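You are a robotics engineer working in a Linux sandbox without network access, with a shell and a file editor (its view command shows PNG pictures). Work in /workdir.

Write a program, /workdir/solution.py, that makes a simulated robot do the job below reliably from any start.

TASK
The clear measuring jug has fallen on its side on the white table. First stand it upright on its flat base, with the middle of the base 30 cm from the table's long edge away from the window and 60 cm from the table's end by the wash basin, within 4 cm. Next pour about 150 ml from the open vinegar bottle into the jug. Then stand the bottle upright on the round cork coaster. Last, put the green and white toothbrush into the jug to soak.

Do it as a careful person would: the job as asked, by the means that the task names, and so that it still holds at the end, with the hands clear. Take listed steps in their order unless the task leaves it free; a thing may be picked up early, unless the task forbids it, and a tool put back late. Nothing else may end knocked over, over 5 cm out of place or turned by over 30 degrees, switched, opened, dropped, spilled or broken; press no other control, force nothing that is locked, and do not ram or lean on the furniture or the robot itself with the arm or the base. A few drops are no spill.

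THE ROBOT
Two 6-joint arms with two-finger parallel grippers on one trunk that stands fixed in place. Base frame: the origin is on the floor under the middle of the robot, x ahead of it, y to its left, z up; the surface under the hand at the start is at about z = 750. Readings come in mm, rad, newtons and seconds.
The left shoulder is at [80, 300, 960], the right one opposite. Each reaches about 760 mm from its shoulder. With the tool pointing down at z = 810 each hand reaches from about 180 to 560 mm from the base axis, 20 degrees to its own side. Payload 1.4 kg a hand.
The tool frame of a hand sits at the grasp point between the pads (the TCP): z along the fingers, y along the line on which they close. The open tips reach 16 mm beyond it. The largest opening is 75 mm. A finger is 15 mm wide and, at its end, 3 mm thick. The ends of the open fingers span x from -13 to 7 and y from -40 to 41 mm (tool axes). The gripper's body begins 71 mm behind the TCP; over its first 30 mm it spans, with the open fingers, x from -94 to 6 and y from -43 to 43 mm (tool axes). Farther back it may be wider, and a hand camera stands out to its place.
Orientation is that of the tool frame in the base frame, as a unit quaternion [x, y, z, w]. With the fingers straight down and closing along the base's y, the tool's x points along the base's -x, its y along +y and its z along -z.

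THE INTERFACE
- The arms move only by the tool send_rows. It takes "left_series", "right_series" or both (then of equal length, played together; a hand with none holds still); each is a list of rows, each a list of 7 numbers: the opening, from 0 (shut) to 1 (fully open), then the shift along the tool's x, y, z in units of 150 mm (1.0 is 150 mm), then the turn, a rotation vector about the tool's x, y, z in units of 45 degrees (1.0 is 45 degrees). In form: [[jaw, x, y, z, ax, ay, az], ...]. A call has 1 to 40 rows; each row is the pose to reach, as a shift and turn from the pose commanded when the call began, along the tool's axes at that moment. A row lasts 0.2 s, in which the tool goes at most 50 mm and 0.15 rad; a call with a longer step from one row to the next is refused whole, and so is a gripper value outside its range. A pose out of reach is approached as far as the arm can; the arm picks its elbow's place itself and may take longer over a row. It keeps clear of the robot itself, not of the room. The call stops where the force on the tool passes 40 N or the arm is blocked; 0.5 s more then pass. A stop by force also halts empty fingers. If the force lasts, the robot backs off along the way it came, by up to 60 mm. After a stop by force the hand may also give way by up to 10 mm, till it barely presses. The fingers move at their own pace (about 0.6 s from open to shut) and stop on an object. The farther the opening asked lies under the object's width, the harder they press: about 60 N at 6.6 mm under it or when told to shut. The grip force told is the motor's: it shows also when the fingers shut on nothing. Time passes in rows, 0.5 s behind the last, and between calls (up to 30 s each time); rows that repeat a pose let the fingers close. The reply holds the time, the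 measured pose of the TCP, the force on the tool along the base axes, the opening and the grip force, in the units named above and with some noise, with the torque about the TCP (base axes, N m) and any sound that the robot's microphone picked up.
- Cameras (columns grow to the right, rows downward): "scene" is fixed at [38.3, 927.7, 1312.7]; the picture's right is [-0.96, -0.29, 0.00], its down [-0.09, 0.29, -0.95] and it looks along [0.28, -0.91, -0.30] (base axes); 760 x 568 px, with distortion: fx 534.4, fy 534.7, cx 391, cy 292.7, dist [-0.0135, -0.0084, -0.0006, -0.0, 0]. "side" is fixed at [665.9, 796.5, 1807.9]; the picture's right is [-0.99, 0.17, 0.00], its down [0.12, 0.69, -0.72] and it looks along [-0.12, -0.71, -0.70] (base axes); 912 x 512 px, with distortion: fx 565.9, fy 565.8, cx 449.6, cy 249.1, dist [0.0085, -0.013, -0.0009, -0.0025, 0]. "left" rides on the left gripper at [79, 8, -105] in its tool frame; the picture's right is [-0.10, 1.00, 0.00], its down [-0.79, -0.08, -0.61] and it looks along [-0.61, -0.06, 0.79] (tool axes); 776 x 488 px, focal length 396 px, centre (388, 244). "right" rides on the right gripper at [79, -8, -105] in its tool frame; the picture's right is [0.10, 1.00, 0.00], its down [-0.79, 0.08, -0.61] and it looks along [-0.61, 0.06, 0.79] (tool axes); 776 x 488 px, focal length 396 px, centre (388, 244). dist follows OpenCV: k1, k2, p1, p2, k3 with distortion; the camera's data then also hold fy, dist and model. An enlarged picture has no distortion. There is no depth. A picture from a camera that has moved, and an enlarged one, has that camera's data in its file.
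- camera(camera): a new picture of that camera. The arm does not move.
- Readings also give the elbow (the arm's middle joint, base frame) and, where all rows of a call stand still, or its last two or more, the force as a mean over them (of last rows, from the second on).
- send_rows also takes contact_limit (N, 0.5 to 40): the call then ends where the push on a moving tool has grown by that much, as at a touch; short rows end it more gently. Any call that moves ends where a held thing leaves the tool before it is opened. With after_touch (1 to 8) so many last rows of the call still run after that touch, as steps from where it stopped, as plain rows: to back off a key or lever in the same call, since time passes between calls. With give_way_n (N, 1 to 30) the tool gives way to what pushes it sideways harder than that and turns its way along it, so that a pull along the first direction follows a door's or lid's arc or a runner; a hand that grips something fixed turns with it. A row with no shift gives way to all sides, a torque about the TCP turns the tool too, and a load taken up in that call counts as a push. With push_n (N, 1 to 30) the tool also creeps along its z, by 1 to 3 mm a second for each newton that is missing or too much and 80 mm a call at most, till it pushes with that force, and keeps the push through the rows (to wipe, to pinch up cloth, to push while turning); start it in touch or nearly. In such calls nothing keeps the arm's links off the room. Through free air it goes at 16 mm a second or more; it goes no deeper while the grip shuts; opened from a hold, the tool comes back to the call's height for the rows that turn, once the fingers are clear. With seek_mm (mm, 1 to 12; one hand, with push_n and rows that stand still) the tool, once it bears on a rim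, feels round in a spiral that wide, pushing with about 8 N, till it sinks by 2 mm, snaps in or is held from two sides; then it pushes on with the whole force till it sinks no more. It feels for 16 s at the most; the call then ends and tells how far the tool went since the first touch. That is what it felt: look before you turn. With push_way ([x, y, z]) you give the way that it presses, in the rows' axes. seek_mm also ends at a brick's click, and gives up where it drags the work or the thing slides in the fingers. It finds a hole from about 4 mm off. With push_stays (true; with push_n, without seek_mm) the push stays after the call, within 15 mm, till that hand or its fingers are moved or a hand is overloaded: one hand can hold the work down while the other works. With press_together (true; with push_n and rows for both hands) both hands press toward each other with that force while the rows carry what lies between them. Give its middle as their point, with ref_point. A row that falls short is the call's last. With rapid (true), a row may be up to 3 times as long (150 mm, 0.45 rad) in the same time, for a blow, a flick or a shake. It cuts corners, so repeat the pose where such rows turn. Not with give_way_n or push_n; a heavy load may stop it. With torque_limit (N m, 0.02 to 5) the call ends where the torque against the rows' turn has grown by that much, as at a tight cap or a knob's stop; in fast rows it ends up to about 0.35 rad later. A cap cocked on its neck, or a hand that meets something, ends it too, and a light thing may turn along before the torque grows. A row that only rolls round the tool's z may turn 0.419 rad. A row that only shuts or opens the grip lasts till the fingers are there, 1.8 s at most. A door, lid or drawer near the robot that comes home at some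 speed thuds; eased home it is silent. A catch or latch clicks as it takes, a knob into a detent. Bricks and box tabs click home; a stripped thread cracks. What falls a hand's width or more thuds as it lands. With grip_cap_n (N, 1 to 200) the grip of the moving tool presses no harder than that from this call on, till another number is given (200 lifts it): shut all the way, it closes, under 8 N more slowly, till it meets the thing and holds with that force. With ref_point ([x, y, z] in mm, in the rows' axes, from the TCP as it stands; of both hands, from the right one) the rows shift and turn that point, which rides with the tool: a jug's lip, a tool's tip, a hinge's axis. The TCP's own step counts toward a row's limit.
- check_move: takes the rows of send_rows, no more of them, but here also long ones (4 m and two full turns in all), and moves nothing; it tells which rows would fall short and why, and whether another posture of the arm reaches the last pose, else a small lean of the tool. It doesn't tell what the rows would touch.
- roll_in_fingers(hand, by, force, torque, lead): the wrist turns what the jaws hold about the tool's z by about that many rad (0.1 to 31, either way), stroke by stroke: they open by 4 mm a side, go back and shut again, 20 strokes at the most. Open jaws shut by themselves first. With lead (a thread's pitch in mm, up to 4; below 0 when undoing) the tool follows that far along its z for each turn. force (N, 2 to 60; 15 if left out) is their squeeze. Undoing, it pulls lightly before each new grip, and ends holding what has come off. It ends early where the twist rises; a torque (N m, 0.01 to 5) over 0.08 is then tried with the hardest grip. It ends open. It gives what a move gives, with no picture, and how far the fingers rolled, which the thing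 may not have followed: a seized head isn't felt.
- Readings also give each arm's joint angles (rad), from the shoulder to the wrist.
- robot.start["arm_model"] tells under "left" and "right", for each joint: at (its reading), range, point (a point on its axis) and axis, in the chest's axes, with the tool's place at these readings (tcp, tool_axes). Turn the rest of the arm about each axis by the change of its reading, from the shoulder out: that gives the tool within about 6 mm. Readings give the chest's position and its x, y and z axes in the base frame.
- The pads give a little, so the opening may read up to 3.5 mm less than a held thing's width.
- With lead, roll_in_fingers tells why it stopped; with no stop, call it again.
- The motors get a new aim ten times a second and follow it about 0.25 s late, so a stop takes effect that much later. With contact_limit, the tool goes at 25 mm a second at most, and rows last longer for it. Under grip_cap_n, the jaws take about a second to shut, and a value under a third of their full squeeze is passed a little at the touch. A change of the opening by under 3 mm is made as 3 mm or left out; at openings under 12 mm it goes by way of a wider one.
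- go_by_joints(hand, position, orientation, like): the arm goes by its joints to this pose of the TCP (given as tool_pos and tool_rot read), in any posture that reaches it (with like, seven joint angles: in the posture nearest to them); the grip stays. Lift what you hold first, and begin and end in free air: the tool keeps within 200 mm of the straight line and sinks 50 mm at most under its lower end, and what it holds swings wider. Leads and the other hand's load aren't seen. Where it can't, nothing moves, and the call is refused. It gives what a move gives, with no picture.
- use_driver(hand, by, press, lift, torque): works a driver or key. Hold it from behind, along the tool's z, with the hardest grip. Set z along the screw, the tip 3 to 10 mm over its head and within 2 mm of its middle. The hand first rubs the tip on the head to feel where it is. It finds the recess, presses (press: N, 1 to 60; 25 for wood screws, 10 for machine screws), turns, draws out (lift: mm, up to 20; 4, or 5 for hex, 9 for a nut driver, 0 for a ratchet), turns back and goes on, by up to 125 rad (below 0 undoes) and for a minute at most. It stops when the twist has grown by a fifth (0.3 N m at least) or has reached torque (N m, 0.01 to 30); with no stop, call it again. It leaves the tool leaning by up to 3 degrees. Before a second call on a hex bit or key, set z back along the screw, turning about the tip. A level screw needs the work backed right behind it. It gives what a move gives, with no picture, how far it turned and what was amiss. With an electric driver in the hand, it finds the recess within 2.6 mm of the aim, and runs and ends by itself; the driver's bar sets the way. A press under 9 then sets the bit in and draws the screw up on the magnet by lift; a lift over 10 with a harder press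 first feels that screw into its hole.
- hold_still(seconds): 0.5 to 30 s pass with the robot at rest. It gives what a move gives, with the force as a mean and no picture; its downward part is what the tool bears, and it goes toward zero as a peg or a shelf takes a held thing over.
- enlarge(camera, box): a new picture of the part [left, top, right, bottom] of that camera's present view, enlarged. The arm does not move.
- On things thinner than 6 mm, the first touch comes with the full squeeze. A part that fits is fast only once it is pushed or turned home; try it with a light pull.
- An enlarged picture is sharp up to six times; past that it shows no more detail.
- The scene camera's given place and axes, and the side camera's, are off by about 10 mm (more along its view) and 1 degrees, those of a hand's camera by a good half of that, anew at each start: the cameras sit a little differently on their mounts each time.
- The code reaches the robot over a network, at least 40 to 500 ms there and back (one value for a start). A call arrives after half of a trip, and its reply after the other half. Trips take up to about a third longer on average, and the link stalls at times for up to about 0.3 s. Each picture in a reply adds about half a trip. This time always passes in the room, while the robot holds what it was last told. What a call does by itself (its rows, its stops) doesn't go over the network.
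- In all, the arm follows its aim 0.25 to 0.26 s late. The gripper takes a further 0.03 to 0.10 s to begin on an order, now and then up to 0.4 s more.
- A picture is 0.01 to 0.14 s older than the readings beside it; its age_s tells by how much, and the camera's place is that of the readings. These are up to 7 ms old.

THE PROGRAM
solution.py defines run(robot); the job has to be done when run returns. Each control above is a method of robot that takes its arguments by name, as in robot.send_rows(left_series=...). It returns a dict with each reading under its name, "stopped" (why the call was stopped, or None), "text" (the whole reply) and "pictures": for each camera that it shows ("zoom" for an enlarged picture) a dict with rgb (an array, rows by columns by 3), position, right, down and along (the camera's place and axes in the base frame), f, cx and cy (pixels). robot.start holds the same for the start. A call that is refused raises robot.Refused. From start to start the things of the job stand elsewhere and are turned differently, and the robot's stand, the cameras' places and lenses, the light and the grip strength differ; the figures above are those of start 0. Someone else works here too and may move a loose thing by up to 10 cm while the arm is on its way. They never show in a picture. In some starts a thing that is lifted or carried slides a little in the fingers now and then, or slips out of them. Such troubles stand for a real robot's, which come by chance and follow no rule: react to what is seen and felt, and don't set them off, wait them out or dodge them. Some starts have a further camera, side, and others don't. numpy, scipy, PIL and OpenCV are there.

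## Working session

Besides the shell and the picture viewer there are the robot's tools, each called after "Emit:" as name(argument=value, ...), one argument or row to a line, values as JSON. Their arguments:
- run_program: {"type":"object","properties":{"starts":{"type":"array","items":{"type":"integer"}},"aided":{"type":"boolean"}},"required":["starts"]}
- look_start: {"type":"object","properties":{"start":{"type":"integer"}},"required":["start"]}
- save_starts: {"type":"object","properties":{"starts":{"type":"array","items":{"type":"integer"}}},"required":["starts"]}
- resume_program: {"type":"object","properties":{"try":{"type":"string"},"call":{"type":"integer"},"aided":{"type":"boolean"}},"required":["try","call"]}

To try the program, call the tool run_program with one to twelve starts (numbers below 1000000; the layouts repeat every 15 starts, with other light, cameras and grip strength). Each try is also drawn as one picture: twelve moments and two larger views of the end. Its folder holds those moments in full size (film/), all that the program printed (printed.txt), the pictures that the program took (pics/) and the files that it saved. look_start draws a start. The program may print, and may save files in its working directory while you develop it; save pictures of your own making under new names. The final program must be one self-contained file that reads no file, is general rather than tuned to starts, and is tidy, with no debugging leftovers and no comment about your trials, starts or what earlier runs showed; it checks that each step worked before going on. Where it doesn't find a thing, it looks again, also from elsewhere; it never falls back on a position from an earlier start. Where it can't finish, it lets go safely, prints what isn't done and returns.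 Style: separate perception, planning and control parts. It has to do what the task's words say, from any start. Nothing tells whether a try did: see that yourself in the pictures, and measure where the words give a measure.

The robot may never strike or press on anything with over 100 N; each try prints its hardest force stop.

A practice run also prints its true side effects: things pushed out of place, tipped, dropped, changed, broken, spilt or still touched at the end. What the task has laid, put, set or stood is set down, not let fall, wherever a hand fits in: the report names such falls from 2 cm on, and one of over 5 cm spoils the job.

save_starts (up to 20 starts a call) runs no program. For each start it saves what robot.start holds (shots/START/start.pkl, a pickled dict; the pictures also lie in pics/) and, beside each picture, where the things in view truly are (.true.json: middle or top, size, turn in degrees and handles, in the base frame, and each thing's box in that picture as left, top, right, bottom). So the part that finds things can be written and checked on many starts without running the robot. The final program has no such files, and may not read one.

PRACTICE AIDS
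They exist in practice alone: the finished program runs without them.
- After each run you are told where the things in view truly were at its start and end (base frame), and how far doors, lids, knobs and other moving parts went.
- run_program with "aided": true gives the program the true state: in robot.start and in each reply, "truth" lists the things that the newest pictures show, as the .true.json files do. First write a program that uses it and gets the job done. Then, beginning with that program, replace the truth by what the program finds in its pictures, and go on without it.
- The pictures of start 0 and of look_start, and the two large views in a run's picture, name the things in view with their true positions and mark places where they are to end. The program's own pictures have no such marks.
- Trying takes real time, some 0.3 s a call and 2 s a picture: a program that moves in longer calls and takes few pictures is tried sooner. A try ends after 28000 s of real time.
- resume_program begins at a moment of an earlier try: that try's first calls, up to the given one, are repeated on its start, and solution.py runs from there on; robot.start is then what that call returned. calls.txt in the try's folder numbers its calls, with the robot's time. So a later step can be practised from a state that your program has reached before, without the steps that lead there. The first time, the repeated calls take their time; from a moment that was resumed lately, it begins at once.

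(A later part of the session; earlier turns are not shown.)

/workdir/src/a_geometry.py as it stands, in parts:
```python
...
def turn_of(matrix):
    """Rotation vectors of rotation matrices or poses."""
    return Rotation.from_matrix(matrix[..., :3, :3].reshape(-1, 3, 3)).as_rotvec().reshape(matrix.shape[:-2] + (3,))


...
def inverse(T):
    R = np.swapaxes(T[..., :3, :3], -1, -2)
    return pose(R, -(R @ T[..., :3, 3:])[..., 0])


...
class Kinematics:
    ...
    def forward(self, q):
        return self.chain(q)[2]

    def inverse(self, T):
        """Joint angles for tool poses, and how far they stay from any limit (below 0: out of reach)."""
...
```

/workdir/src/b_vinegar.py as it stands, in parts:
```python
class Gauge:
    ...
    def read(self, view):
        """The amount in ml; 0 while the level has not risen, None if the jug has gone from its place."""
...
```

Emit:
run_program(
  starts=[0,1,2,10],
  aided=true,
)

```text
start 0: the program ran to its end; ended at 672 s after 282 calls; force stops 0; side effects: none; picture: runs/015_start0/film.png
truly, at the start (base frame, mm): measuring jug middle [423.0, -133.0, 798.0], turned -81.0 degrees; white table top [720.0, -90.0, 750.0], turned -90.0 degrees; vinegar bottle middle [300.0, 162.0, 866.0], turned -118.0 degrees; coaster middle [383.0, 290.0, 753.0], turned -91.0 degrees; old toothbrush middle [299.0, -124.0, 758.0], turned 55.0 degrees; spray bottle middle [435.0, -370.0, 885.0], turned -20.0 degrees; lid middle [250.0, 270.0, 759.0], turned -90.0 degrees; dry dropping middle [611.0, 328.0, 752.0], turned -35.0 degrees; blue cold water paddle middle [750.0, 348.0, 950.0], turned to -0.0 degrees (shut 0.0, open 20.0); red hot water paddle middle [754.0, 451.0, 950.0], turned to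 -0.0 degrees (shut 0.0, open 20.0); drip tray grille middle [782.0, 402.0, 778.0], turned -92.0 degrees; drip tray middle [782.0, 402.0, 768.0], turned -92.0 degrees; bar of soap middle [649.0, -70.0, 765.0], turned -90.0 degrees
truly, at the end (base frame, mm): measuring jug middle [518.0, 49.0, 822.0], turned -1.0 degrees; white table top [720.0, -90.0, 750.0], turned -90.0 degrees; vinegar bottle middle [371.0, 269.0, 872.0], turned -100.0 degrees; coaster middle [388.0, 296.0, 753.0], turned -91.0 degrees; old toothbrush middle [299.0, -124.0, 758.0], turned 55.0 degrees; spray bottle trigger middle [400.0, -358.0, 975.0], turned to -0.0 degrees (shut 0.0, open 20.0); spray bottle middle [435.0, -370.0, 885.0], turned -20.0 degrees; lid middle [250.0, 270.0, 759.0], turned -90.0 degrees
truly, parts that move: blue cold water paddle turns from 0 (shut) to 20 (open) degrees: -0 at the start, -0 to -0 on the way, -0 at the end; red hot water paddle turns from 0 (shut) to 20 (open) degrees: -0 at the start, -0 to -0 on the way, -0 at the end; spray bottle trigger turns from 0 (shut) to 20 (open) degrees: -0 at the start, -0 to -0 on the way, -0 at the end
ed; the commanded pose is now the measured one
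  hold bottle [ 4.  -1.2  2.2] [1.1 0.5 0.3] 0.59 0.35 64.2
Trouble: the right arm was stopped: stopped in row 12 (right hand): the arm was blocked; the commanded pose is now the measured one
  hold bottle [ 3.4 -1.   3. ] [0.7 2.3 0.1] 0.59 0.35 64.2
Trouble: the left arm was stopped: row 21 (row 21: the arm would meet the other arm; short by 5.0 mm and 0.035 rad)
  hold bottle [ 3.4 -0.1  5.2] [ 0.9  4.6 -1.2] 0.54 0.36 64.2
Trouble: the left arm was stopped: row 3 (row 3: the arm would meet the other arm; short by 5.0 mm and 0.087 rad)
  hold bottle [-1.6  0.5  0.8] [ 0.8  1.3 -0.1] 0.51 0.36 64.2
Trouble: the left arm was stopped: row 2 (row 2: the arm would meet the other arm; short by 4.0 mm and 0.052 rad)
  hold bottle [-0.9  0.7  0.6] [ 0.4 -0.1 -0.8] 0.48 0.38 64.2
Trouble: the left arm was stopped: row 2 (row 2: the arm would meet the other arm; short by 3.0 mm and 0.052 rad)
  hold bottle [-0.8  0.9  2. ] [-1.5  1.3 -0.8] 0.46 0.41 64.2
Trouble: the left arm was stopped: row 4 (row 4: the arm would meet the other arm; short by 8.0 mm and 0.07 rad)
  hold bottle [-0.   0.2  0.3] [ 0.   0.4 -0.4] 0.44 0.42 64.2
Trouble: the left arm was stopped: row 1 (row 1: the arm would meet the other arm; short by 4.0 mm and 0.035 rad)
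  hold bottle [0.1 0.3 0.7] [-0.8  0.1 -0.5] 0.46 0.39 64.2
  found jug [496.  45. 750.] 2 0.38
  found coaster [381. 286. 750.] 2 0.35
  move 1.6 load 0.72
  hold bottle [-4.   0.1 -2.8] [-0.8 -2.6  0.3] 0.39 1.13 64.2
  move 1.5 load 0.72
  down [4.3 5.8 6.9] 2.1
  found bottle [301. 166. 750.] 2 0.41
== put_bottle: call 241, t 548, cpu 155, mem 400
  plans bottle [np.float64(0.62), np.float64(1.3)]
  move 1.9 load 0.00
  recheck bottle [-4.3 -0.4  4.3] 0.42 0.71
  move 1.6 load 0.00
  recheck bottle [0.1 0.9 1.9] 0.44 0.68
  move 0.7 load 0.00
Trouble: the right arm was stopped: stopped in row 22 (right hand): the arm was blocked; the commanded pose is now the measured one
  hold bottle [-2.2  0.9  2.7] [ 0.1  3.2 -0. ] 0.59 0.31 64.2
  found jug [497.  44. 750.] 2 0.35
  found coaster [378. 287. 750.] 2 0.37
== put_bottle: call 269, t 609, cpu 166, mem 403
Trouble: the right arm was stopped: stopped in row 14 (right hand): the arm was blocked; the commanded pose is now the measured one
== finish: call 272, t 621, cpu 166, mem 403
Not done: the bottle is not on the coaster
Not done: the toothbrush is not in the jug
Not done: the amount of vinegar is off
The jug holds about 0 ml.

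start 1: the program ran to its end; ended at 705 s after 301 calls; force stops 0; side effects: none; picture: runs/015_start1/film.png
truly, at the start (base frame, mm): measuring jug middle [466.0, -180.0, 803.0], turned -88.0 degrees; white table top [770.0, -140.0, 750.0], turned -90.0 degrees; vinegar bottle middle [405.0, 126.0, 866.0], turned 117.0 degrees; coaster middle [455.0, 314.0, 753.0], turned -161.0 degrees; old toothbrush middle [394.0, -237.0, 758.0], turned -99.0 degrees; lid middle [414.0, 220.0, 759.0], turned -90.0 degrees; spray bottle trigger middle [565.0, -408.0, 975.0], turned to -0.0 degrees (shut 0.0, open 20.0); spray bottle middle [600.0, -420.0, 885.0], turned -20.0 degrees; dry dropping middle [661.0, 278.0, 752.0], turned -35.0 degrees; bar of soap middle [699.0, -120.0, 765.0], turned -90.0 degrees; blue cold water paddle middle [800.0, 298.0, 950.0], turned to -0.0 degrees (shut 0.0, open 20.0); red hot water paddle middle [804.0, 401.0, 950.0], turned to -0.0 degrees (shut 0.0, open 20.0)
truly, at the end (base frame, mm): measuring jug middle [567.0, -8.0, 822.0], turned -36.0 degrees; white table top [770.0, -140.0, 750.0], turned -90.0 degrees; vinegar bottle middle [620.0, 149.0, 866.0], turned 54.0 degrees; coaster middle [455.0, 314.0, 753.0], turned -161.0 degrees; old toothbrush middle [394.0, -237.0, 758.0], turned -99.0 degrees; spray bottle trigger middle [565.0, -408.0, 975.0], turned to -0.0 degrees (shut 0.0, open 20.0)
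truly, parts that move: spray bottle trigger turns from 0 (shut) to 20 (open) degrees: -0 at the start, -0 to -0 on the way, -0 at the end; blue cold water paddle turns from 0 (shut) to 20 (open) degrees: -0 at the start, -0 to -0 on the way, -0 at the end; red hot water paddle turns from 0 (shut) to 20 (open) degrees: -0 at the start, -0 to -0 on the way, -0 at the end
64 0.29 64.0
  recheck jug [ 5.1 -6.7  0. ] 0.16 0.98
Trouble: the jug is no longer where it was
  hold bottle [0.2 1.3 8.9] [ 0.3 -3.   2.1] 0.62 0.3 64.0
  found jug [519. -66. 750.] 2 0.36
  move 1.5 load 0.73
  hold bottle [-0.3 -0.8 -1. ] [ 0.3 -1.5 -0.9] 0.52 0.92 64.0
  move 1.6 load 0.74
  down [ 3.8 -0.9  0.6] 1.0
  found bottle [416. 135. 750.] 2 0.4
== stand_jug: call 149, t 340, cpu 98, mem 400
  plans jug [np.float64(1.3), np.float64(1.3)]
  move 0.7 load 0.00
  recheck jug [ 0.7 -2.1  0. ] 0.57 0.62
  move 2.4 load 0.00
  recheck jug [ 1.3 -6.   0. ] 0.59 0.6
  move 1.3 load 0.00
  hold jug [-4.4 -0.4  3.8] [-1.3 -0.5 -1.6] 0.55 0.48 5.9
  move 3.4 load 0.12
  hold jug [ 7.   1.3 -7.1] [ 0.8 -0.4  0.1] 0.54 1.37 5.9
  move 2.1 load 0.12
  down [ 2.5 -2.2  1.2] 0.5
  found jug [555.   5. 750.] 2 0.31
== pour: call 185, t 415, cpu 119, mem 400
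  plans bottle [np.float64(1.3), np.float64(0.69)]
  move 0.4 load 0.00
  recheck bottle [ 8.8 -2.2  0.5] 0.53 0.71
  move 2.9 load 0.00
  recheck bottle [2.1 0.4 3.2] 0.56 0.58
  move 2.3 2.4 1.8 load 0.00
  hold bottle [-1.2  1.   6.4] [-1.  -2.6 -0.1] 0.63 0.26 61.9
  recheck jug [3.6 1.1 0. ] 0.67 0.95
  recheck jug [-1.   0.4  0. ] 0.67 0.91
  hold bottle [-2.7 -0.7 -1.2] [ 0.6  9.3 -1.5] 0.26 0.58 61.9
  hold bottle [-20.5  -5.5   1.1] [  5.8  11.6 -10.8] 0.36 0.61 61.9
  gauge 0.53 1.5 0.47 [[-114. -274.  135.]] 0.0
== put_bottle: call 213, t 491, cpu 132, mem 400
Trouble: the left arm finds no free way
  hold bottle [9.2 0.5 9.6] [-0.3  6.6  5.6] 0.39 0.41 61.9
  found jug [555.   5. 750.] 2 0.35
  found coaster [453. 317. 750.] 2 0.4
== put_bottle: call 232, t 523, cpu 140, mem 403
Trouble: the left arm finds no free way
  hold bottle [-0.7  0.5  0. ] [0.3 1.4 0.6] 0.37 0.45 61.9
  found jug [555.   5. 750.] 2 0.35
  found coaster [454. 317. 750.] 2 0.44
Trouble: the left arm finds no free way
  hold bottle [ 4.1 -0.   7.1] [ 0.6  8.3 -0.5] 0.27 0.64 61.9
  hold bottle [ 9.1 10.  15.6] [-0.2  2.4  4.2] 0.34 0.62 61.9
  found jug [556.   5. 750.] 2 0.34
  found coaster [454. 317. 750.] 2 0.42
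Trouble: the left arm finds no free way
  hold bottle [-0.8  0.3  0.2] [0.9 0.3 0.2] 0.34 0.62 61.9
  found jug [555.   5. 750.] 2 0.36
  found coaster [453. 317. 750.] 2 0.42
Trouble: the left arm finds no free way
== finish: call 293, t 680, cpu 181, mem 425
Not done: the bottle is not on the coaster
Not done: the toothbrush is not in the jug
Not done: the amount of vinegar is off
The jug holds about 0 ml.

start 2: the program ran to its end; ended at 499 s after 201 calls; force stops 0; side effects: none; picture: runs/015_start2/film.png
truly, at the start (base frame, mm): measuring jug middle [423.0, -133.0, 798.0], turned -81.0 degrees; white table top [720.0, -90.0, 750.0], turned -90.0 degrees; vinegar bottle middle [527.0, 193.0, 866.0], turned 83.0 degrees; coaster middle [482.0, 493.0, 753.0], turned -82.0 degrees; old toothbrush middle [288.0, -209.0, 758.0], turned -63.0 degrees; lid middle [330.0, 323.0, 759.0], turned -90.0 degrees; spray bottle trigger middle [480.0, -305.0, 975.0], turned to -0.0 degrees (shut 0.0, open 20.0); spray bottle middle [515.0, -317.0, 885.0], turned -20.0 degrees; dry dropping middle [611.0, 328.0, 752.0], turned -35.0 degrees; blue cold water paddle middle [750.0, 348.0, 950.0], turned to -0.0 degrees (shut 0.0, open 20.0); red hot water paddle middle [754.0, 451.0, 950.0], turned to -0.0 degrees (shut 0.0, open 20.0); drip tray grille middle [782.0, 402.0, 778.0], turned -92.0 degrees; drip tray middle [782.0, 402.0, 768.0], turned -92.0 degrees; bar of soap middle [649.0, -70.0, 765.0], turned -90.0 degrees
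truly, at the end (base frame, mm): measuring jug middle [511.0, 53.0, 822.0], turned 17.0 degrees; white table top [720.0, -90.0, 750.0], turned -90.0 degrees; vinegar bottle middle [483.0, 496.0, 872.0], turned 131.0 degrees; coaster middle [482.0, 492.0, 753.0], turned -82.0 degrees; old toothbrush middle [494.0, 60.0, 838.0], turned -103.0 degrees; spray bottle trigger middle [480.0, -305.0, 975.0], turned to -0.0 degrees (shut 0.0, open 20.0); spray bottle middle [515.0, -317.0, 885.0], turned -20.0 degrees; lid middle [330.0, 323.0, 759.0], turned -90.0 degrees
truly, parts that move: spray bottle trigger turns from 0 (shut) to 20 (open) degrees: -0 at the start, -0 to -0 on the way, -0 at the end; blue cold water paddle turns from 0 (shut) to 20 (open) degrees: -0 at the start, -0 to -0 on the way, -0 at the end; red hot water paddle turns from 0 (shut) to 20 (open) degrees: -0 at the start, -0 to -0 on the way, -0 at the end
  found jug [ 484. -105.  801.] 15 0.31
  found bottle [517. 195. 751.] 15 0.48
  found coaster [468. 495. 750.] 15 0.46
  found sprayer [ 510. -316.  750.] 15 False
  found brush [ 282. -210.  755.] 15 0.66
== stand_jug: call 56, t 109, cpu 54, mem 399
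  plans jug [np.float64(1.3), None]
  move 1.1 load 0.00
  recheck jug [-0.9  1.7  0. ] 0.49 0.65
  move 2.5 load 0.00
  recheck jug [-0.   0.7  0. ] 0.52 0.62
  move 3.1 2.0 load 0.00
  hold jug [-0.3  1.4 -0.4] [ 0.2  0.5 -0.1] 0.5 0.41 5.7
  move 4.1 load 0.12
  hold jug [-0.9  0.   6. ] [ 0.4 -5.8  1. ] 0.45 1.42 4.4
  move 2.6 load 0.12
  down [ 1.6 -3.1  0.2] 0.4
  found jug [487.  52. 750.] 2 0.37
== pour: call 94, t 222, cpu 73, mem 399
  plans bottle [np.float64(1.3), None]
  move 1.7 load 0.00
  recheck bottle [-4.6 -2.4 -1.1] 0.56 0.72
  move 2.1 load 0.00
  recheck bottle [-0.4  0.2 -1.5] 0.57 0.71
  move 2.0 load 0.00
  hold bottle [ 4.7 -0.5  4. ] [ 0.7  0.8 -0.5] 0.62 0.36 64.7
  recheck jug [1.5 0.6 0. ] 0.45 0.94
  recheck jug [0.9 2.2 0. ] 0.44 0.92
  hold bottle [-3.9  0.9 -2.5] [-1.2 -0.5  0.1] 0.53 0.36 64.7
  gauge 0.49 1.75 0.39 [[-263. -115.  143.]] 0.0
== put_bottle: call 120, t 289, cpu 83, mem 399
  move 4.5 load 0.67
  hold bottle [-1.3 -2.1  4.4] [-0.8 -1.2 -0.5] 0.45 1.14 64.5
  recheck coaster [-1.6 -1.5  0. ] 0.57 1.0
  move 0.8 load 0.70
  down [1.2 1.2 0.7] 0.7
  found bottle [469. 499. 755.] 2 0.33
  found brush [ 281. -208.  755.] 2 0.51
== soak_brush: call 154, t 379, cpu 97, mem 399
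  plans brush [np.float64(0.83), np.float64(1.25)]
  move 0.4 load 0.00
  recheck brush [-1.   0.4  0. ] 0.84 0.47
  move 2.2 load 0.00
  recheck brush [-0.  -1.2  0. ] 0.75 0.47
  move 2.0 load 0.00
  hold brush [ 1.2 -0.5  2.7] [ 0.1  3.5 -0.2] 0.93 0.37 13.0
  hold brush [-0.3  1.  -4.3] [-0.9 -2.9 -1.1] 0.65 1.3 12.8
  recheck jug [-4.1 -2.3  0. ] 0.66 1.0
  move 3.8 1.9 load 0.00
  move 3.8 1.9 load 0.00
  found jug [487.  52. 750.] 2 0.38
  found brush [488.  63. 835.] 2 0.17
  found jug [487.  52. 750.] 2 0.38
  found bottle [469. 498. 754.] 2 0.29
  found coaster [466. 493. 750.] 2 0.23
  found brush [488.  63. 835.] 2 0.17
== finish: call 199, t 487, cpu 126, mem 399
Not done: the amount of vinegar is off
The jug holds about 0 ml.

start 10: the program ran to its end; ended at 1134 s after 424 calls; force stops 0; side effects: none; picture: runs/015_start10/film.png
truly, at the start (base frame, mm): measuring jug middle [423.0, -83.0, 798.0], turned -81.0 degrees; white table top [720.0, -40.0, 750.0], turned -90.0 degrees; vinegar bottle middle [384.0, 249.0, 866.0], turned -108.0 degrees; coaster middle [254.0, 475.0, 753.0], turned 111.0 degrees; old toothbrush middle [266.0, -56.0, 758.0], turned 43.0 degrees; spray bottle middle [410.0, -320.0, 885.0], turned -20.0 degrees; spray bottle trigger middle [375.0, -308.0, 975.0], turned to -0.0 degrees (shut 0.0, open 20.0); blue cold water paddle middle [750.0, 398.0, 950.0], turned to -0.0 degrees (shut 0.0, open 20.0); lid middle [225.0, 320.0, 759.0], turned -90.0 degrees; red hot water paddle middle [754.0, 501.0, 950.0], turned to -0.0 degrees (shut 0.0, open 20.0); drip tray grille middle [782.0, 452.0, 778.0], turned -92.0 degrees; drip tray middle [782.0, 452.0, 768.0], turned -92.0 degrees; dry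 dropping middle [650.0, 26.0, 751.0], turned -110.0 degrees; bar of soap middle [649.0, -20.0, 765.0], turned -90.0 degrees; grey and yellow cloth middle [873.0, 173.0, 761.0], its own corners [[791.0, 240.0, 753.0], [742.0, 245.0, 753.0], [850.0, 278.0, 753.0], [782.0, 205.0, 758.0]], 32% lying open; water dispenser middle [890.0, 447.0, 942.0], turned -92.0 degrees
truly, at the end (base frame, mm): measuring jug middle [517.0, 93.0, 822.0], turned -20.0 degrees; white table top [720.0, -40.0, 750.0], turned -90.0 degrees; vinegar bottle middle [387.0, 247.0, 866.0], turned -105.0 degrees; coaster middle [254.0, 475.0, 753.0], turned 111.0 degrees; old toothbrush middle [266.0, -56.0, 758.0], turned 43.0 degrees; spray bottle trigger middle [375.0, -308.0, 975.0], turned to -0.0 degrees (shut 0.0, open 20.0); spray bottle middle [410.0, -320.0, 885.0], turned -20.0 degrees
truly, parts that move: spray bottle trigger turns from 0 (shut) to 20 (open) degrees: -0 at the start, -0 to -0 on the way, -0 at the end; blue cold water paddle turns from 0 (shut) to 20 (open) degrees: -0 at the start, -0 to -0 on the way, -0 at the end; red hot water paddle turns from 0 (shut) to 20 (open) degrees: -0 at the start, -0 to -0 on the way, -0 at the end
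  found jug [490. -62. 798.] 15 0.29
  found bottle [384. 246. 750.] 15 0.33
  found coaster [257. 472. 750.] 15 0.53
  found sprayer [ 408. -320.  750.] 15 False
  found brush [263. -58. 755.] 15 0.64
== stand_jug: call 56, t 103, cpu 53, mem 400
  plans jug [np.float64(1.3), None]
  move 1.5 load 0.00
  recheck jug [0.7 0.8 0. ] 0.44 0.62
  move 3.2 1.9 load 0.00
  recheck jug [-0.8  0.5  0. ] 0.47 0.59
  move 0.9 load 0.00
  hold jug [-1.7  0.   0.1] [-0.8 -1.1 -0.3] 0.56 0.48 4.9
  move 1.6 load 0.12
  hold jug [-3.9  0.8 -2.4] [ 0.8 -0.   0.7] 0.39 1.44 4.9
  move 1.4 load 0.12
  down [ 0.4 -1.9  0. ] 0.6
  found jug [502.  95. 750.] 2 0.26
== pour: call 93, t 214, cpu 74, mem 400
  plans bottle [np.float64(0.62), None]
  move 0.9 load 0.00
  recheck bottle [-3.  -2.1 -1.3] 0.68 0.74
  move 1.2 load 0.00
  recheck bottle [ 0.5  1.1 -1.1] 0.68 0.76
  move 0.8 load 0.00
  hold bottle [ 0.7 -0.7  3.1] [ 0.3  2.5 -0.1] 0.67 0.75 63.8
Trouble: there is no place from which to watch the pour
  hold bottle [ 0.7  0.5 -1. ] [-0.3  0.6  0.5] 0.77 0.75 63.8
  found jug [501.  92. 750.] 2 0.36
Trouble: the coaster is nowhere to be seen
  hold bottle [-1.  -0.5  0.9] [0.7 1.1 0. ] 0.77 0.75 63.8
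  found jug [501.  92. 750.] 2 0.36
Trouble: the coaster is nowhere to be seen
  hold bottle [-1.   0.   0.2] [ 0.5 -0.4 -0.4] 0.78 0.76 63.8
  found jug [501.  92. 750.] 2 0.36
Trouble: the coaster is nowhere to be seen
  hold bottle [ 0.  -0.3  0.4] [ 0.3  0.3 -0. ] 0.78 0.76 63.8
  found jug [501.  91. 750.] 2 0.35
Trouble: the coaster is nowhere to be seen
  hold bottle [-0.4 -0.   0.2] [-0.2 -0.1  0. ] 0.76 0.76 63.8
  found jug [501.  91. 750.] 2 0.35
Trouble: the coaster is nowhere to be seen
== finish: call 410, t 1090, cpu 366, mem 465
  move 2.9 load 0.63
  hold bottle [-5.5  0.8  3.8] [-0.4 -0.7 -0.6] 0.67 0.74 63.3
  move 1.9 load 0.75
  down [-0.5  0.6 -2.4] 0.2
Not done: the vinegar is not poured
Not done: the bottle is not on the coaster
Not done: the toothbrush is not in the jug
The jug holds about 0 ml.
```

```bash
cd /workdir; head -50 runs/015_start0/printed.txt | cut -c1-170; echo; head -32 runs/015_start1/printed.txt| cut -c1-170
```

```text
  found jug [ 483. -115.  800.] 15 0.41
  found bottle [295. 157. 750.] 15 0.49
  found coaster [382. 286. 750.] 15 0.38
  found sprayer [ 424. -376.  750.] 15 False
  found brush [ 290. -129.  755.] 15 0.62
== stand_jug: call 56, t 103, cpu 52, mem 400
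  plans jug [np.float64(1.3), None]
  move 1.4 load 0.00
  recheck jug [0.  3.3 0. ] 0.65 0.61
  move 2.2 load 0.00
  recheck jug [ 1.2 -1.   0. ] 0.65 0.56
  move 0.9 load 0.00
  hold jug [-1.2  0.7 -0.5] [ 0.3  0.4 -1.4] 0.71 0.39 6.0
  move 1.1 load 0.12
  hold jug [-2.2  0.9 -2.9] [0.5 0.5 0.5] 0.45 1.35 6.0
  move 1.2 load 0.12
  down [ 2.7 -1.5  3.5] 1.0
  found jug [497.  44. 750.] 2 0.33
== pour: call 93, t 211, cpu 71, mem 400
  plans bottle [np.float64(0.63), np.float64(1.3)]
  move 0.5 load 0.00
  recheck bottle [-4.3  3.8  5. ] 0.4 0.71
  move 3.0 1.6 load 0.00
  recheck bottle [ 0.8 -2.6  1.2] 0.41 0.67
  move 1.9 load 0.00
Trouble: the right arm was stopped: stopped in row 15 (right hand): the arm was blocked; the commanded pose is now the measured one
  hold bottle [-1.6 -1.5  9.5] [ 0.6 -4.6 -1.2] 0.55 0.34 64.2
Trouble: the right arm was stopped: stopped in row 13 (right hand): the arm was blocked; the commanded pose is now the measured one
  hold bottle [8.6 0.  4.8] [0.7 1.  1.1] 0.52 0.35 64.2
  found jug [497.  44. 750.] 2 0.37
  found coaster [377. 286. 750.] 2 0.3
== pour: call 125, t 288, cpu 92, mem 400
  recheck jug [ 3.6 -1.3  0. ] 0.55 0.93
  recheck jug [ 0.1 -2.8  0. ] 0.5 0.87
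  hold bottle [4.9 1.  1.8] [-0.1  0.6  0.4] 0.44 0.66 64.2
  gauge 0.58 2.0 0.54 [[-257.  142.  138.]] 0.0
== put_bottle: call 139, t 329, cpu 98, mem 400
Trouble: the right arm was stopped: stopped in row 26 (right hand): the arm was blocked; the commanded pose is now the measured one
  hold bottle [ 4.1 -1.3  2.3] [1.3 0.5 0.5] 0.61 0.35 64.2
Trouble: the right arm was stopped: stopped in row 12 (right hand): the arm was blocked; the commanded pose is now the measured one
  hold bottle [ 3.6 -1.1  3. ] [0.7 1.7 0.3] 0.6 0.35 64.2
Trouble: the right arm was stopped: stopped in row 10 (right hand): the arm was blocked; the commanded pose is now the measured one
  hold bottle [ 2.6 -1.   3.7] [0.4 2.1 0.6] 0.53 0.35 64.2
  found jug [496.  45. 750.] 2 0.42
  found coaster [380. 287. 750.] 3 0.42
== put_bottle: call 165, t 393, cpu 119, mem 400
Trouble: the right arm was stopped: stopped in row 18 (right hand): the arm was blocked; the commanded pose is now the measured one
  hold bottle [ 4.  -1.2  2.2] [1.1 0.5 0.3] 0.59 0.35 64.2
Trouble: the right arm was stopped: stopped in row 12 (right hand): the arm was blocked; the commanded pose is now the measured one
  hold bottle [ 3.4 -1.   3. ] [0.7 2.3 0.1] 0.59 0.35 64.2

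  found jug [ 540. -157.  798.] 15 0.47
  found bottle [408. 129. 750.] 15 0.35
  found coaster [456. 317. 750.] 15 0.41
  found sprayer [ 608. -420.  750.] 15 False
== stand_jug: call 56, t 98, cpu 48, mem 400
  plans jug [np.float64(1.3), None]
  move 1.8 load 0.00
  recheck jug [-0.7  0.6  0. ] 0.58 0.62
  move 2.8 load 0.00
  recheck jug [-1.3 -1.4  0. ] 0.5 0.57
  move 2.1 1.8 load 0.00
  hold jug [0.3 1.3 2.5] [1.2 1.2 0.2] 0.57 0.41 5.2
  move 2.1 load 0.12
  hold jug [-3.9  0.  -1.2] [0.4 0.6 2.4] 0.54 1.36 5.2
  move 1.2 load 0.12
  down [ 2.3 -2.3  1. ] 0.7
  found jug [555.   2. 750.] 2 0.39
== pour: call 93, t 205, cpu 70, mem 400
  plans bottle [np.float64(1.18), np.float64(0.71)]
  move 1.1 load 0.00
  recheck bottle [-1.4 -5.6 -0.4] 0.5 0.7
  move 2.2 load 0.00
  recheck bottle [-0.1  0.8  1.6] 0.5 0.56
  move 2.4 1.8 load 0.00
  hold bottle [-1.6  3.1  9.7] [ 0.3 -1.4  0.6] 0.64 0.29 64.0
  recheck jug [ 5.1 -6.7  0. ] 0.16 0.98
Trouble: the jug is no longer where it was
  hold bottle [0.2 1.3 8.9] [ 0.3 -3.   2.1] 0.62 0.3 64.0
  found jug [519. -66. 750.] 2 0.36
  move 1.5 load 0.73
  hold bottle [-0.3 -0.8 -1. ] [ 0.3 -1.5 -0.9] 0.52 0.92 64.0
  move 1.6 load 0.74
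```

View /workdir/runs/015_start0/film.png

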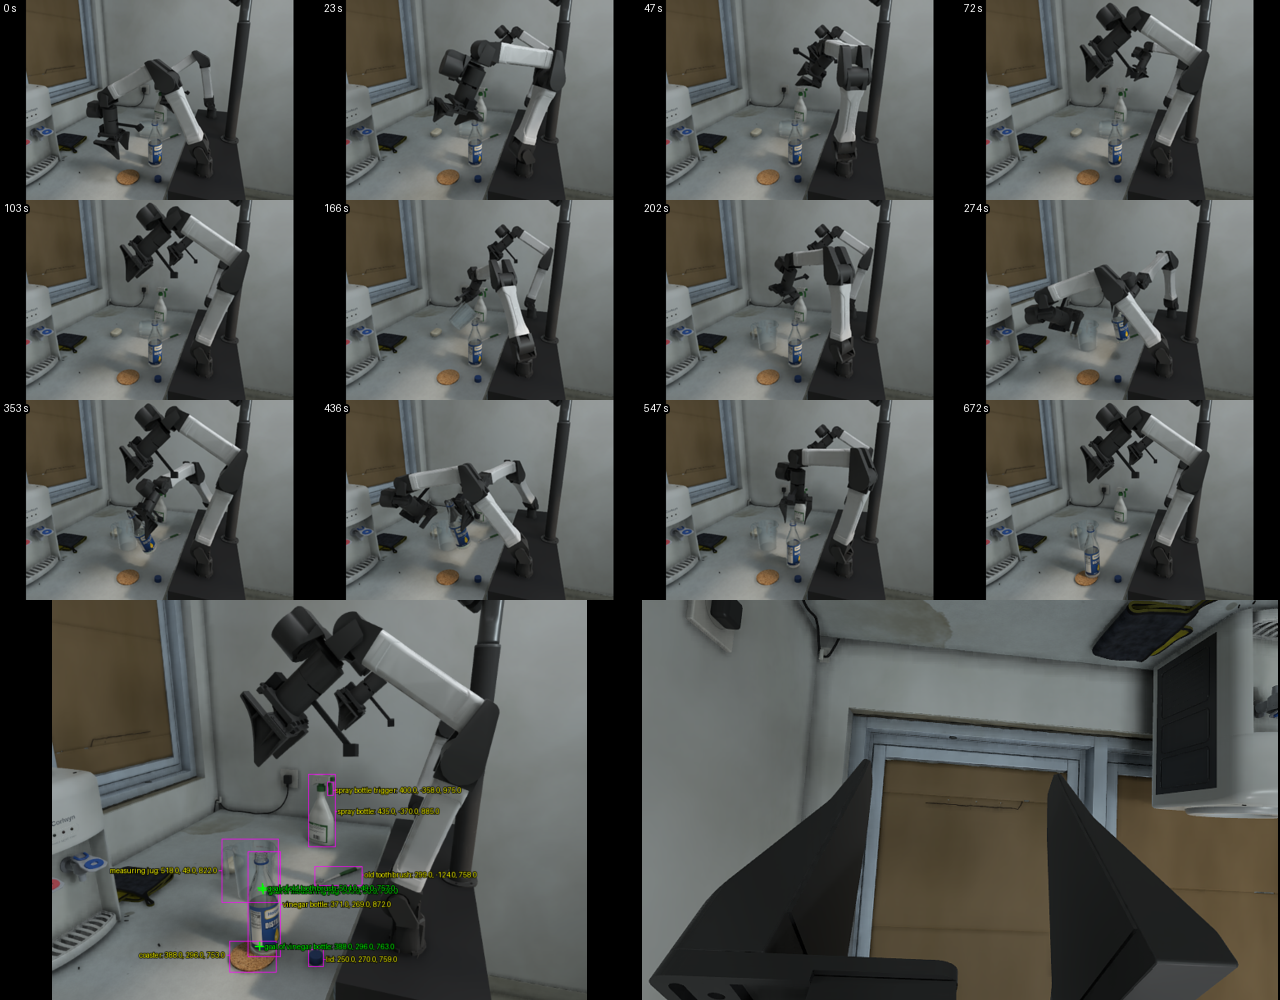

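```bash
cd /workdir && cat > dev/s1.py <<'E'
exec(open('/workdir/dev/t3.py').read().split("if __name__")[0])
np.set_printoptions(precision=3)
for R in sys.argv[1:]:
  S=pickle.load(open(R+'/sends.pkl','rb')); print(R)
  for i,(n,side,load,q0,c0,C,q1,out,F,M,op) in enumerate(S):
    if load>0.4:
        k=cal.kinematics[side]; T=k.forward(q1); E=inverse(k.forward(C[-1]))@T; mv=inverse(k.forward(c0))@k.forward(C[-1]); E0=inverse(k.forward(c0))@k.forward(q0)
        print(n,side[0],len(C),'L%.2f'%load,'mv %3.0f'%np.linalg.norm(mv[:3,3]),'e0 %3.0f %.2f'%(np.linalg.norm(E0[:3,3]),np.linalg.norm(turn_of(E0))),'e %3.0f %.2f'%(np.linalg.norm(E[:3,3]),np.linalg.norm(turn_of(E))),'r %3.0f z %4.0f'%(np.hypot(*(T[:3,3]-k.base)[:2]),T[2,3]),(C[-1]-q1)[1:5],'F',F,out[:18] if out else '')
E
python3 dev/s1.py runs/015_start0 runs/015_start2 runs/015_start1
```

```text
runs/015_start0
106 r 15 L0.64 mv  64 e0   3 0.01 e  58 0.18 r 525 z  879 [-0.03  -0.028 -0.125 -0.008] F [0.5, 1.0, -7.6] stopped in row 15 
110 r 13 L0.64 mv 127 e0  54 0.17 e 133 0.42 r 498 z  930 [-0.077 -0.061 -0.283 -0.004] F [-0.2, -1.2, -4.8] stopped in row 13 
113 r 10 L0.64 mv  69 e0  55 0.17 e  61 0.19 r 498 z  991 [-0.046 -0.029 -0.115 -0.011] F [2.2, 3.6, -5.5] 
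127 r 24 L0.64 mv 361 e0  61 0.19 e  47 0.16 r 560 z 1032 [-0.034 -0.035 -0.081 -0.061] F [-4.4, -0.2, -8.0] 
132 r 21 L0.72 mv 108 e0  47 0.16 e  60 0.18 r 572 z  920 [-0.045 -0.031 -0.091 -0.002] F [1.7, 0.8, -5.9] 
135 r 21 L0.66 mv  17 e0  60 0.18 e  68 0.19 r 570 z  909 [-0.053 -0.036 -0.092  0.038] F [10.3, 5.4, -7.6] 
139 r 26 L0.78 mv 125 e0  68 0.19 e  50 0.16 r 564 z 1044 [-0.044 -0.034 -0.069 -0.062] F [8.2, 1.3, -3.8] 
142 r 26 L0.71 mv 425 e0  50 0.16 e 130 0.37 r 659 z  889 [-0.072 -0.054 -0.245  0.002] F [-2.0, -4.3, -6.8] stopped in row 26 
146 r 12 L0.71 mv 122 e0  73 0.20 e 140 0.39 r 640 z  944 [-0.094 -0.058 -0.24  -0.007] F [3.3, 4.8, -5.7] stopped in row 12 
150 r 10 L0.71 mv  63 e0  69 0.19 e 117 0.33 r 601 z  955 [-0.088 -0.056 -0.191 -0.011] F [-4.9, -6.9, -8.6] stopped in row 10 
153 r 9 L0.71 mv  45 e0  58 0.17 e  53 0.15 r 604 z 1004 [-0.036 -0.035 -0.08  -0.012] F [-2.2, -4.3, -7.2] 
168 r 18 L0.71 mv  85 e0  53 0.15 e 130 0.37 r 663 z  889 [-0.073 -0.053 -0.242 -0.011] F [4.5, 5.7, -7.0] stopped in row 18 
172 r 12 L0.71 mv 122 e0  74 0.20 e 141 0.39 r 642 z  944 [-0.089 -0.069 -0.234 -0.009] F [3.1, 4.5, -5.9] stopped in row 12 
175 r 10 L0.71 mv  63 e0  70 0.19 e  68 0.19 r 621 z 1001 [-0.049 -0.039 -0.098 -0.009] F [-5.6, -8.1, -9.1] 
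218 r 22 L0.71 mv 139 e0  67 0.18 e  58 0.20 r 515 z  924 [-0.041 -0.03  -0.128 -0.025] F [0.1, 2.3, -5.3] 
219 r 7 L0.71 mv  16 e0  58 0.20 e  54 0.18 r 516 z  913 [-0.035 -0.029 -0.121 -0.023] F [-0.3, 0.9, -6.1] 
226 r 9 L0.72 mv  32 e0  54 0.18 e  53 0.18 r 518 z  883 [-0.034 -0.028 -0.117 -0.016] F [0.8, -0.9, -5.7] 
227 r 11 L0.72 mv  15 e0  53 0.18 e  42 0.14 r 520 z  879 [-0.026 -0.027 -0.087 -0.02 ] F [0.3, -0.4, -3.6] 
252 r 15 L0.64 mv  66 e0   4 0.01 e  59 0.19 r 535 z  878 [-0.032 -0.027 -0.127 -0.005] F [1.5, 2.5, -6.0] 
254 r 22 L0.64 mv 178 e0  59 0.19 e 134 0.41 r 511 z  983 [-0.076 -0.073 -0.262 -0.008] F [2.2, 2.2, -4.6] stopped in row 22 
257 r 7 L0.64 mv  18 e0  55 0.17 e  62 0.19 r 511 z  993 [-0.044 -0.031 -0.114 -0.007] F [2.2, 2.1, -5.9] 
272 r 14 L0.64 mv 172 e0  62 0.19 e 119 0.34 r 662 z  887 [-0.064 -0.049 -0.226 -0.013] F [-1.5, -1.8, -4.9] stopped in row 14 
273 r 9 L0.64 mv   9 e0  66 0.18 e  57 0.16 r 666 z  887 [-0.032 -0.021 -0.108 -0.005] F [2.5, 5.1, -5.6] 
runs/015_start2
104 l 13 L0.64 mv  42 e0   4 0.00 e  37 0.14 r 478 z  869 [-0.028 -0.024 -0.08  -0.045] F [3.3, 0.3, -6.4] 
105 l 22 L0.64 mv 174 e0  37 0.14 e  45 0.16 r 475 z 1033 [-0.037 -0.033 -0.086 -0.047] F [7.9, 0.7, -3.7] 
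108 l 7 L0.72 mv  23 e0  46 0.16 e  45 0.16 r 490 z 1045 [-0.032 -0.035 -0.086 -0.039] F [2.1, 2.0, -6.2] 
113 l 20 L0.73 mv 110 e0  45 0.16 e  53 0.17 r 500 z  934 [-0.035 -0.025 -0.102  0.005] F [3.6, -0.5, -6.1] 
116 l 20 L0.64 mv  29 e0  53 0.17 e  53 0.16 r 495 z  917 [-0.032 -0.031 -0.095  0.043] F [1.0, -0.4, -7.0] 
120 l 26 L0.77 mv 119 e0  53 0.16 e  47 0.16 r 493 z 1033 [-0.041 -0.033 -0.079 -0.058] F [2.3, -0.5, -7.0] 
122 l 22 L0.73 mv 357 e0  47 0.16 e  47 0.17 r 469 z  929 [-0.034 -0.023 -0.112 -0.027] F [-0.1, 0.1, -6.7] 
123 l 7 L0.73 mv  16 e0  47 0.17 e  44 0.16 r 470 z  916 [-0.03  -0.024 -0.106 -0.034] F [2.1, 0.8, -7.6] 
130 l 9 L0.67 mv  33 e0  45 0.17 e  43 0.16 r 464 z  886 [-0.028 -0.026 -0.097 -0.046] F [1.1, 0.6, -5.9] 
131 l 11 L0.70 mv  14 e0  43 0.16 e  38 0.14 r 464 z  877 [-0.023 -0.026 -0.088 -0.034] F [-0.3, -0.8, -5.3] 
runs/015_start1
104 l 13 L0.64 mv  26 e0   5 0.01 e  29 0.12 r 387 z  863 [-0.019 -0.02  -0.081 -0.048] F [0.4, -1.1, -5.6] 
105 l 25 L0.64 mv 173 e0  29 0.12 e  37 0.15 r 385 z 1026 [-0.033 -0.03  -0.08  -0.046] F [-3.6, 0.0, -7.9] 
108 l 15 L0.72 mv 189 e0  38 0.15 e  50 0.17 r 556 z 1036 [-0.041 -0.03  -0.092 -0.029] F [-6.4, -0.4, -6.2] 
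126 l 18 L0.69 mv 229 e0  50 0.17 e  35 0.15 r 386 z  910 [-0.028 -0.022 -0.096 -0.055] F [0.0, 0.4, -7.8] 
127 l 8 L0.69 mv  17 e0  35 0.15 e  32 0.14 r 387 z  898 [-0.02  -0.017 -0.103 -0.042] F [-0.5, 0.5, -5.0] 
134 l 9 L0.73 mv  26 e0  32 0.14 e  33 0.15 r 389 z  871 [-0.022 -0.023 -0.091 -0.043] F [0.5, 1.2, -6.8] 
135 l 11 L0.74 mv  11 e0  33 0.15 e  29 0.13 r 392 z  863 [-0.018 -0.021 -0.078 -0.051] F [-0.7, 0.2, -3.4] 
197 l 14 L0.64 mv  43 e0   3 0.00 e  38 0.14 r 409 z  861 [-0.024 -0.022 -0.095  0.027] F [-1.0, 0.6, -7.3] 
198 l 26 L0.64 mv 176 e0  38 0.14 e  46 0.17 r 408 z 1026 [-0.033 -0.032 -0.101  0.034] F [0.9, 0.1, -6.4] 
201 l 27 L0.72 mv 152 e0  46 0.17 e  48 0.17 r 555 z 1037 [-0.034 -0.031 -0.095 -0.048] F [-2.8, -0.6, -5.4] 
206 l 21 L0.70 mv 120 e0  48 0.17 e  54 0.17 r 567 z  920 [-0.034 -0.031 -0.089  0.008] F [-4.0, 1.1, -7.1] 
209 l 23 L0.64 mv  45 e0  54 0.17 e  71 0.21 r 566 z  901 [-0.05  -0.029 -0.117  0.026] F [0.8, 0.7, -6.8] 
213 l 27 L0.80 mv 111 e0  71 0.21 e  58 0.20 r 560 z 1014 [-0.043 -0.029 -0.123 -0.018] F [4.3, 0.2, -6.3] 
294 l 31 L0.76 mv 148 e0  59 0.21 e  49 0.19 r 561 z  876 [-0.032 -0.025 -0.119 -0.014] F [0.8, 0.4, -5.1] 
```

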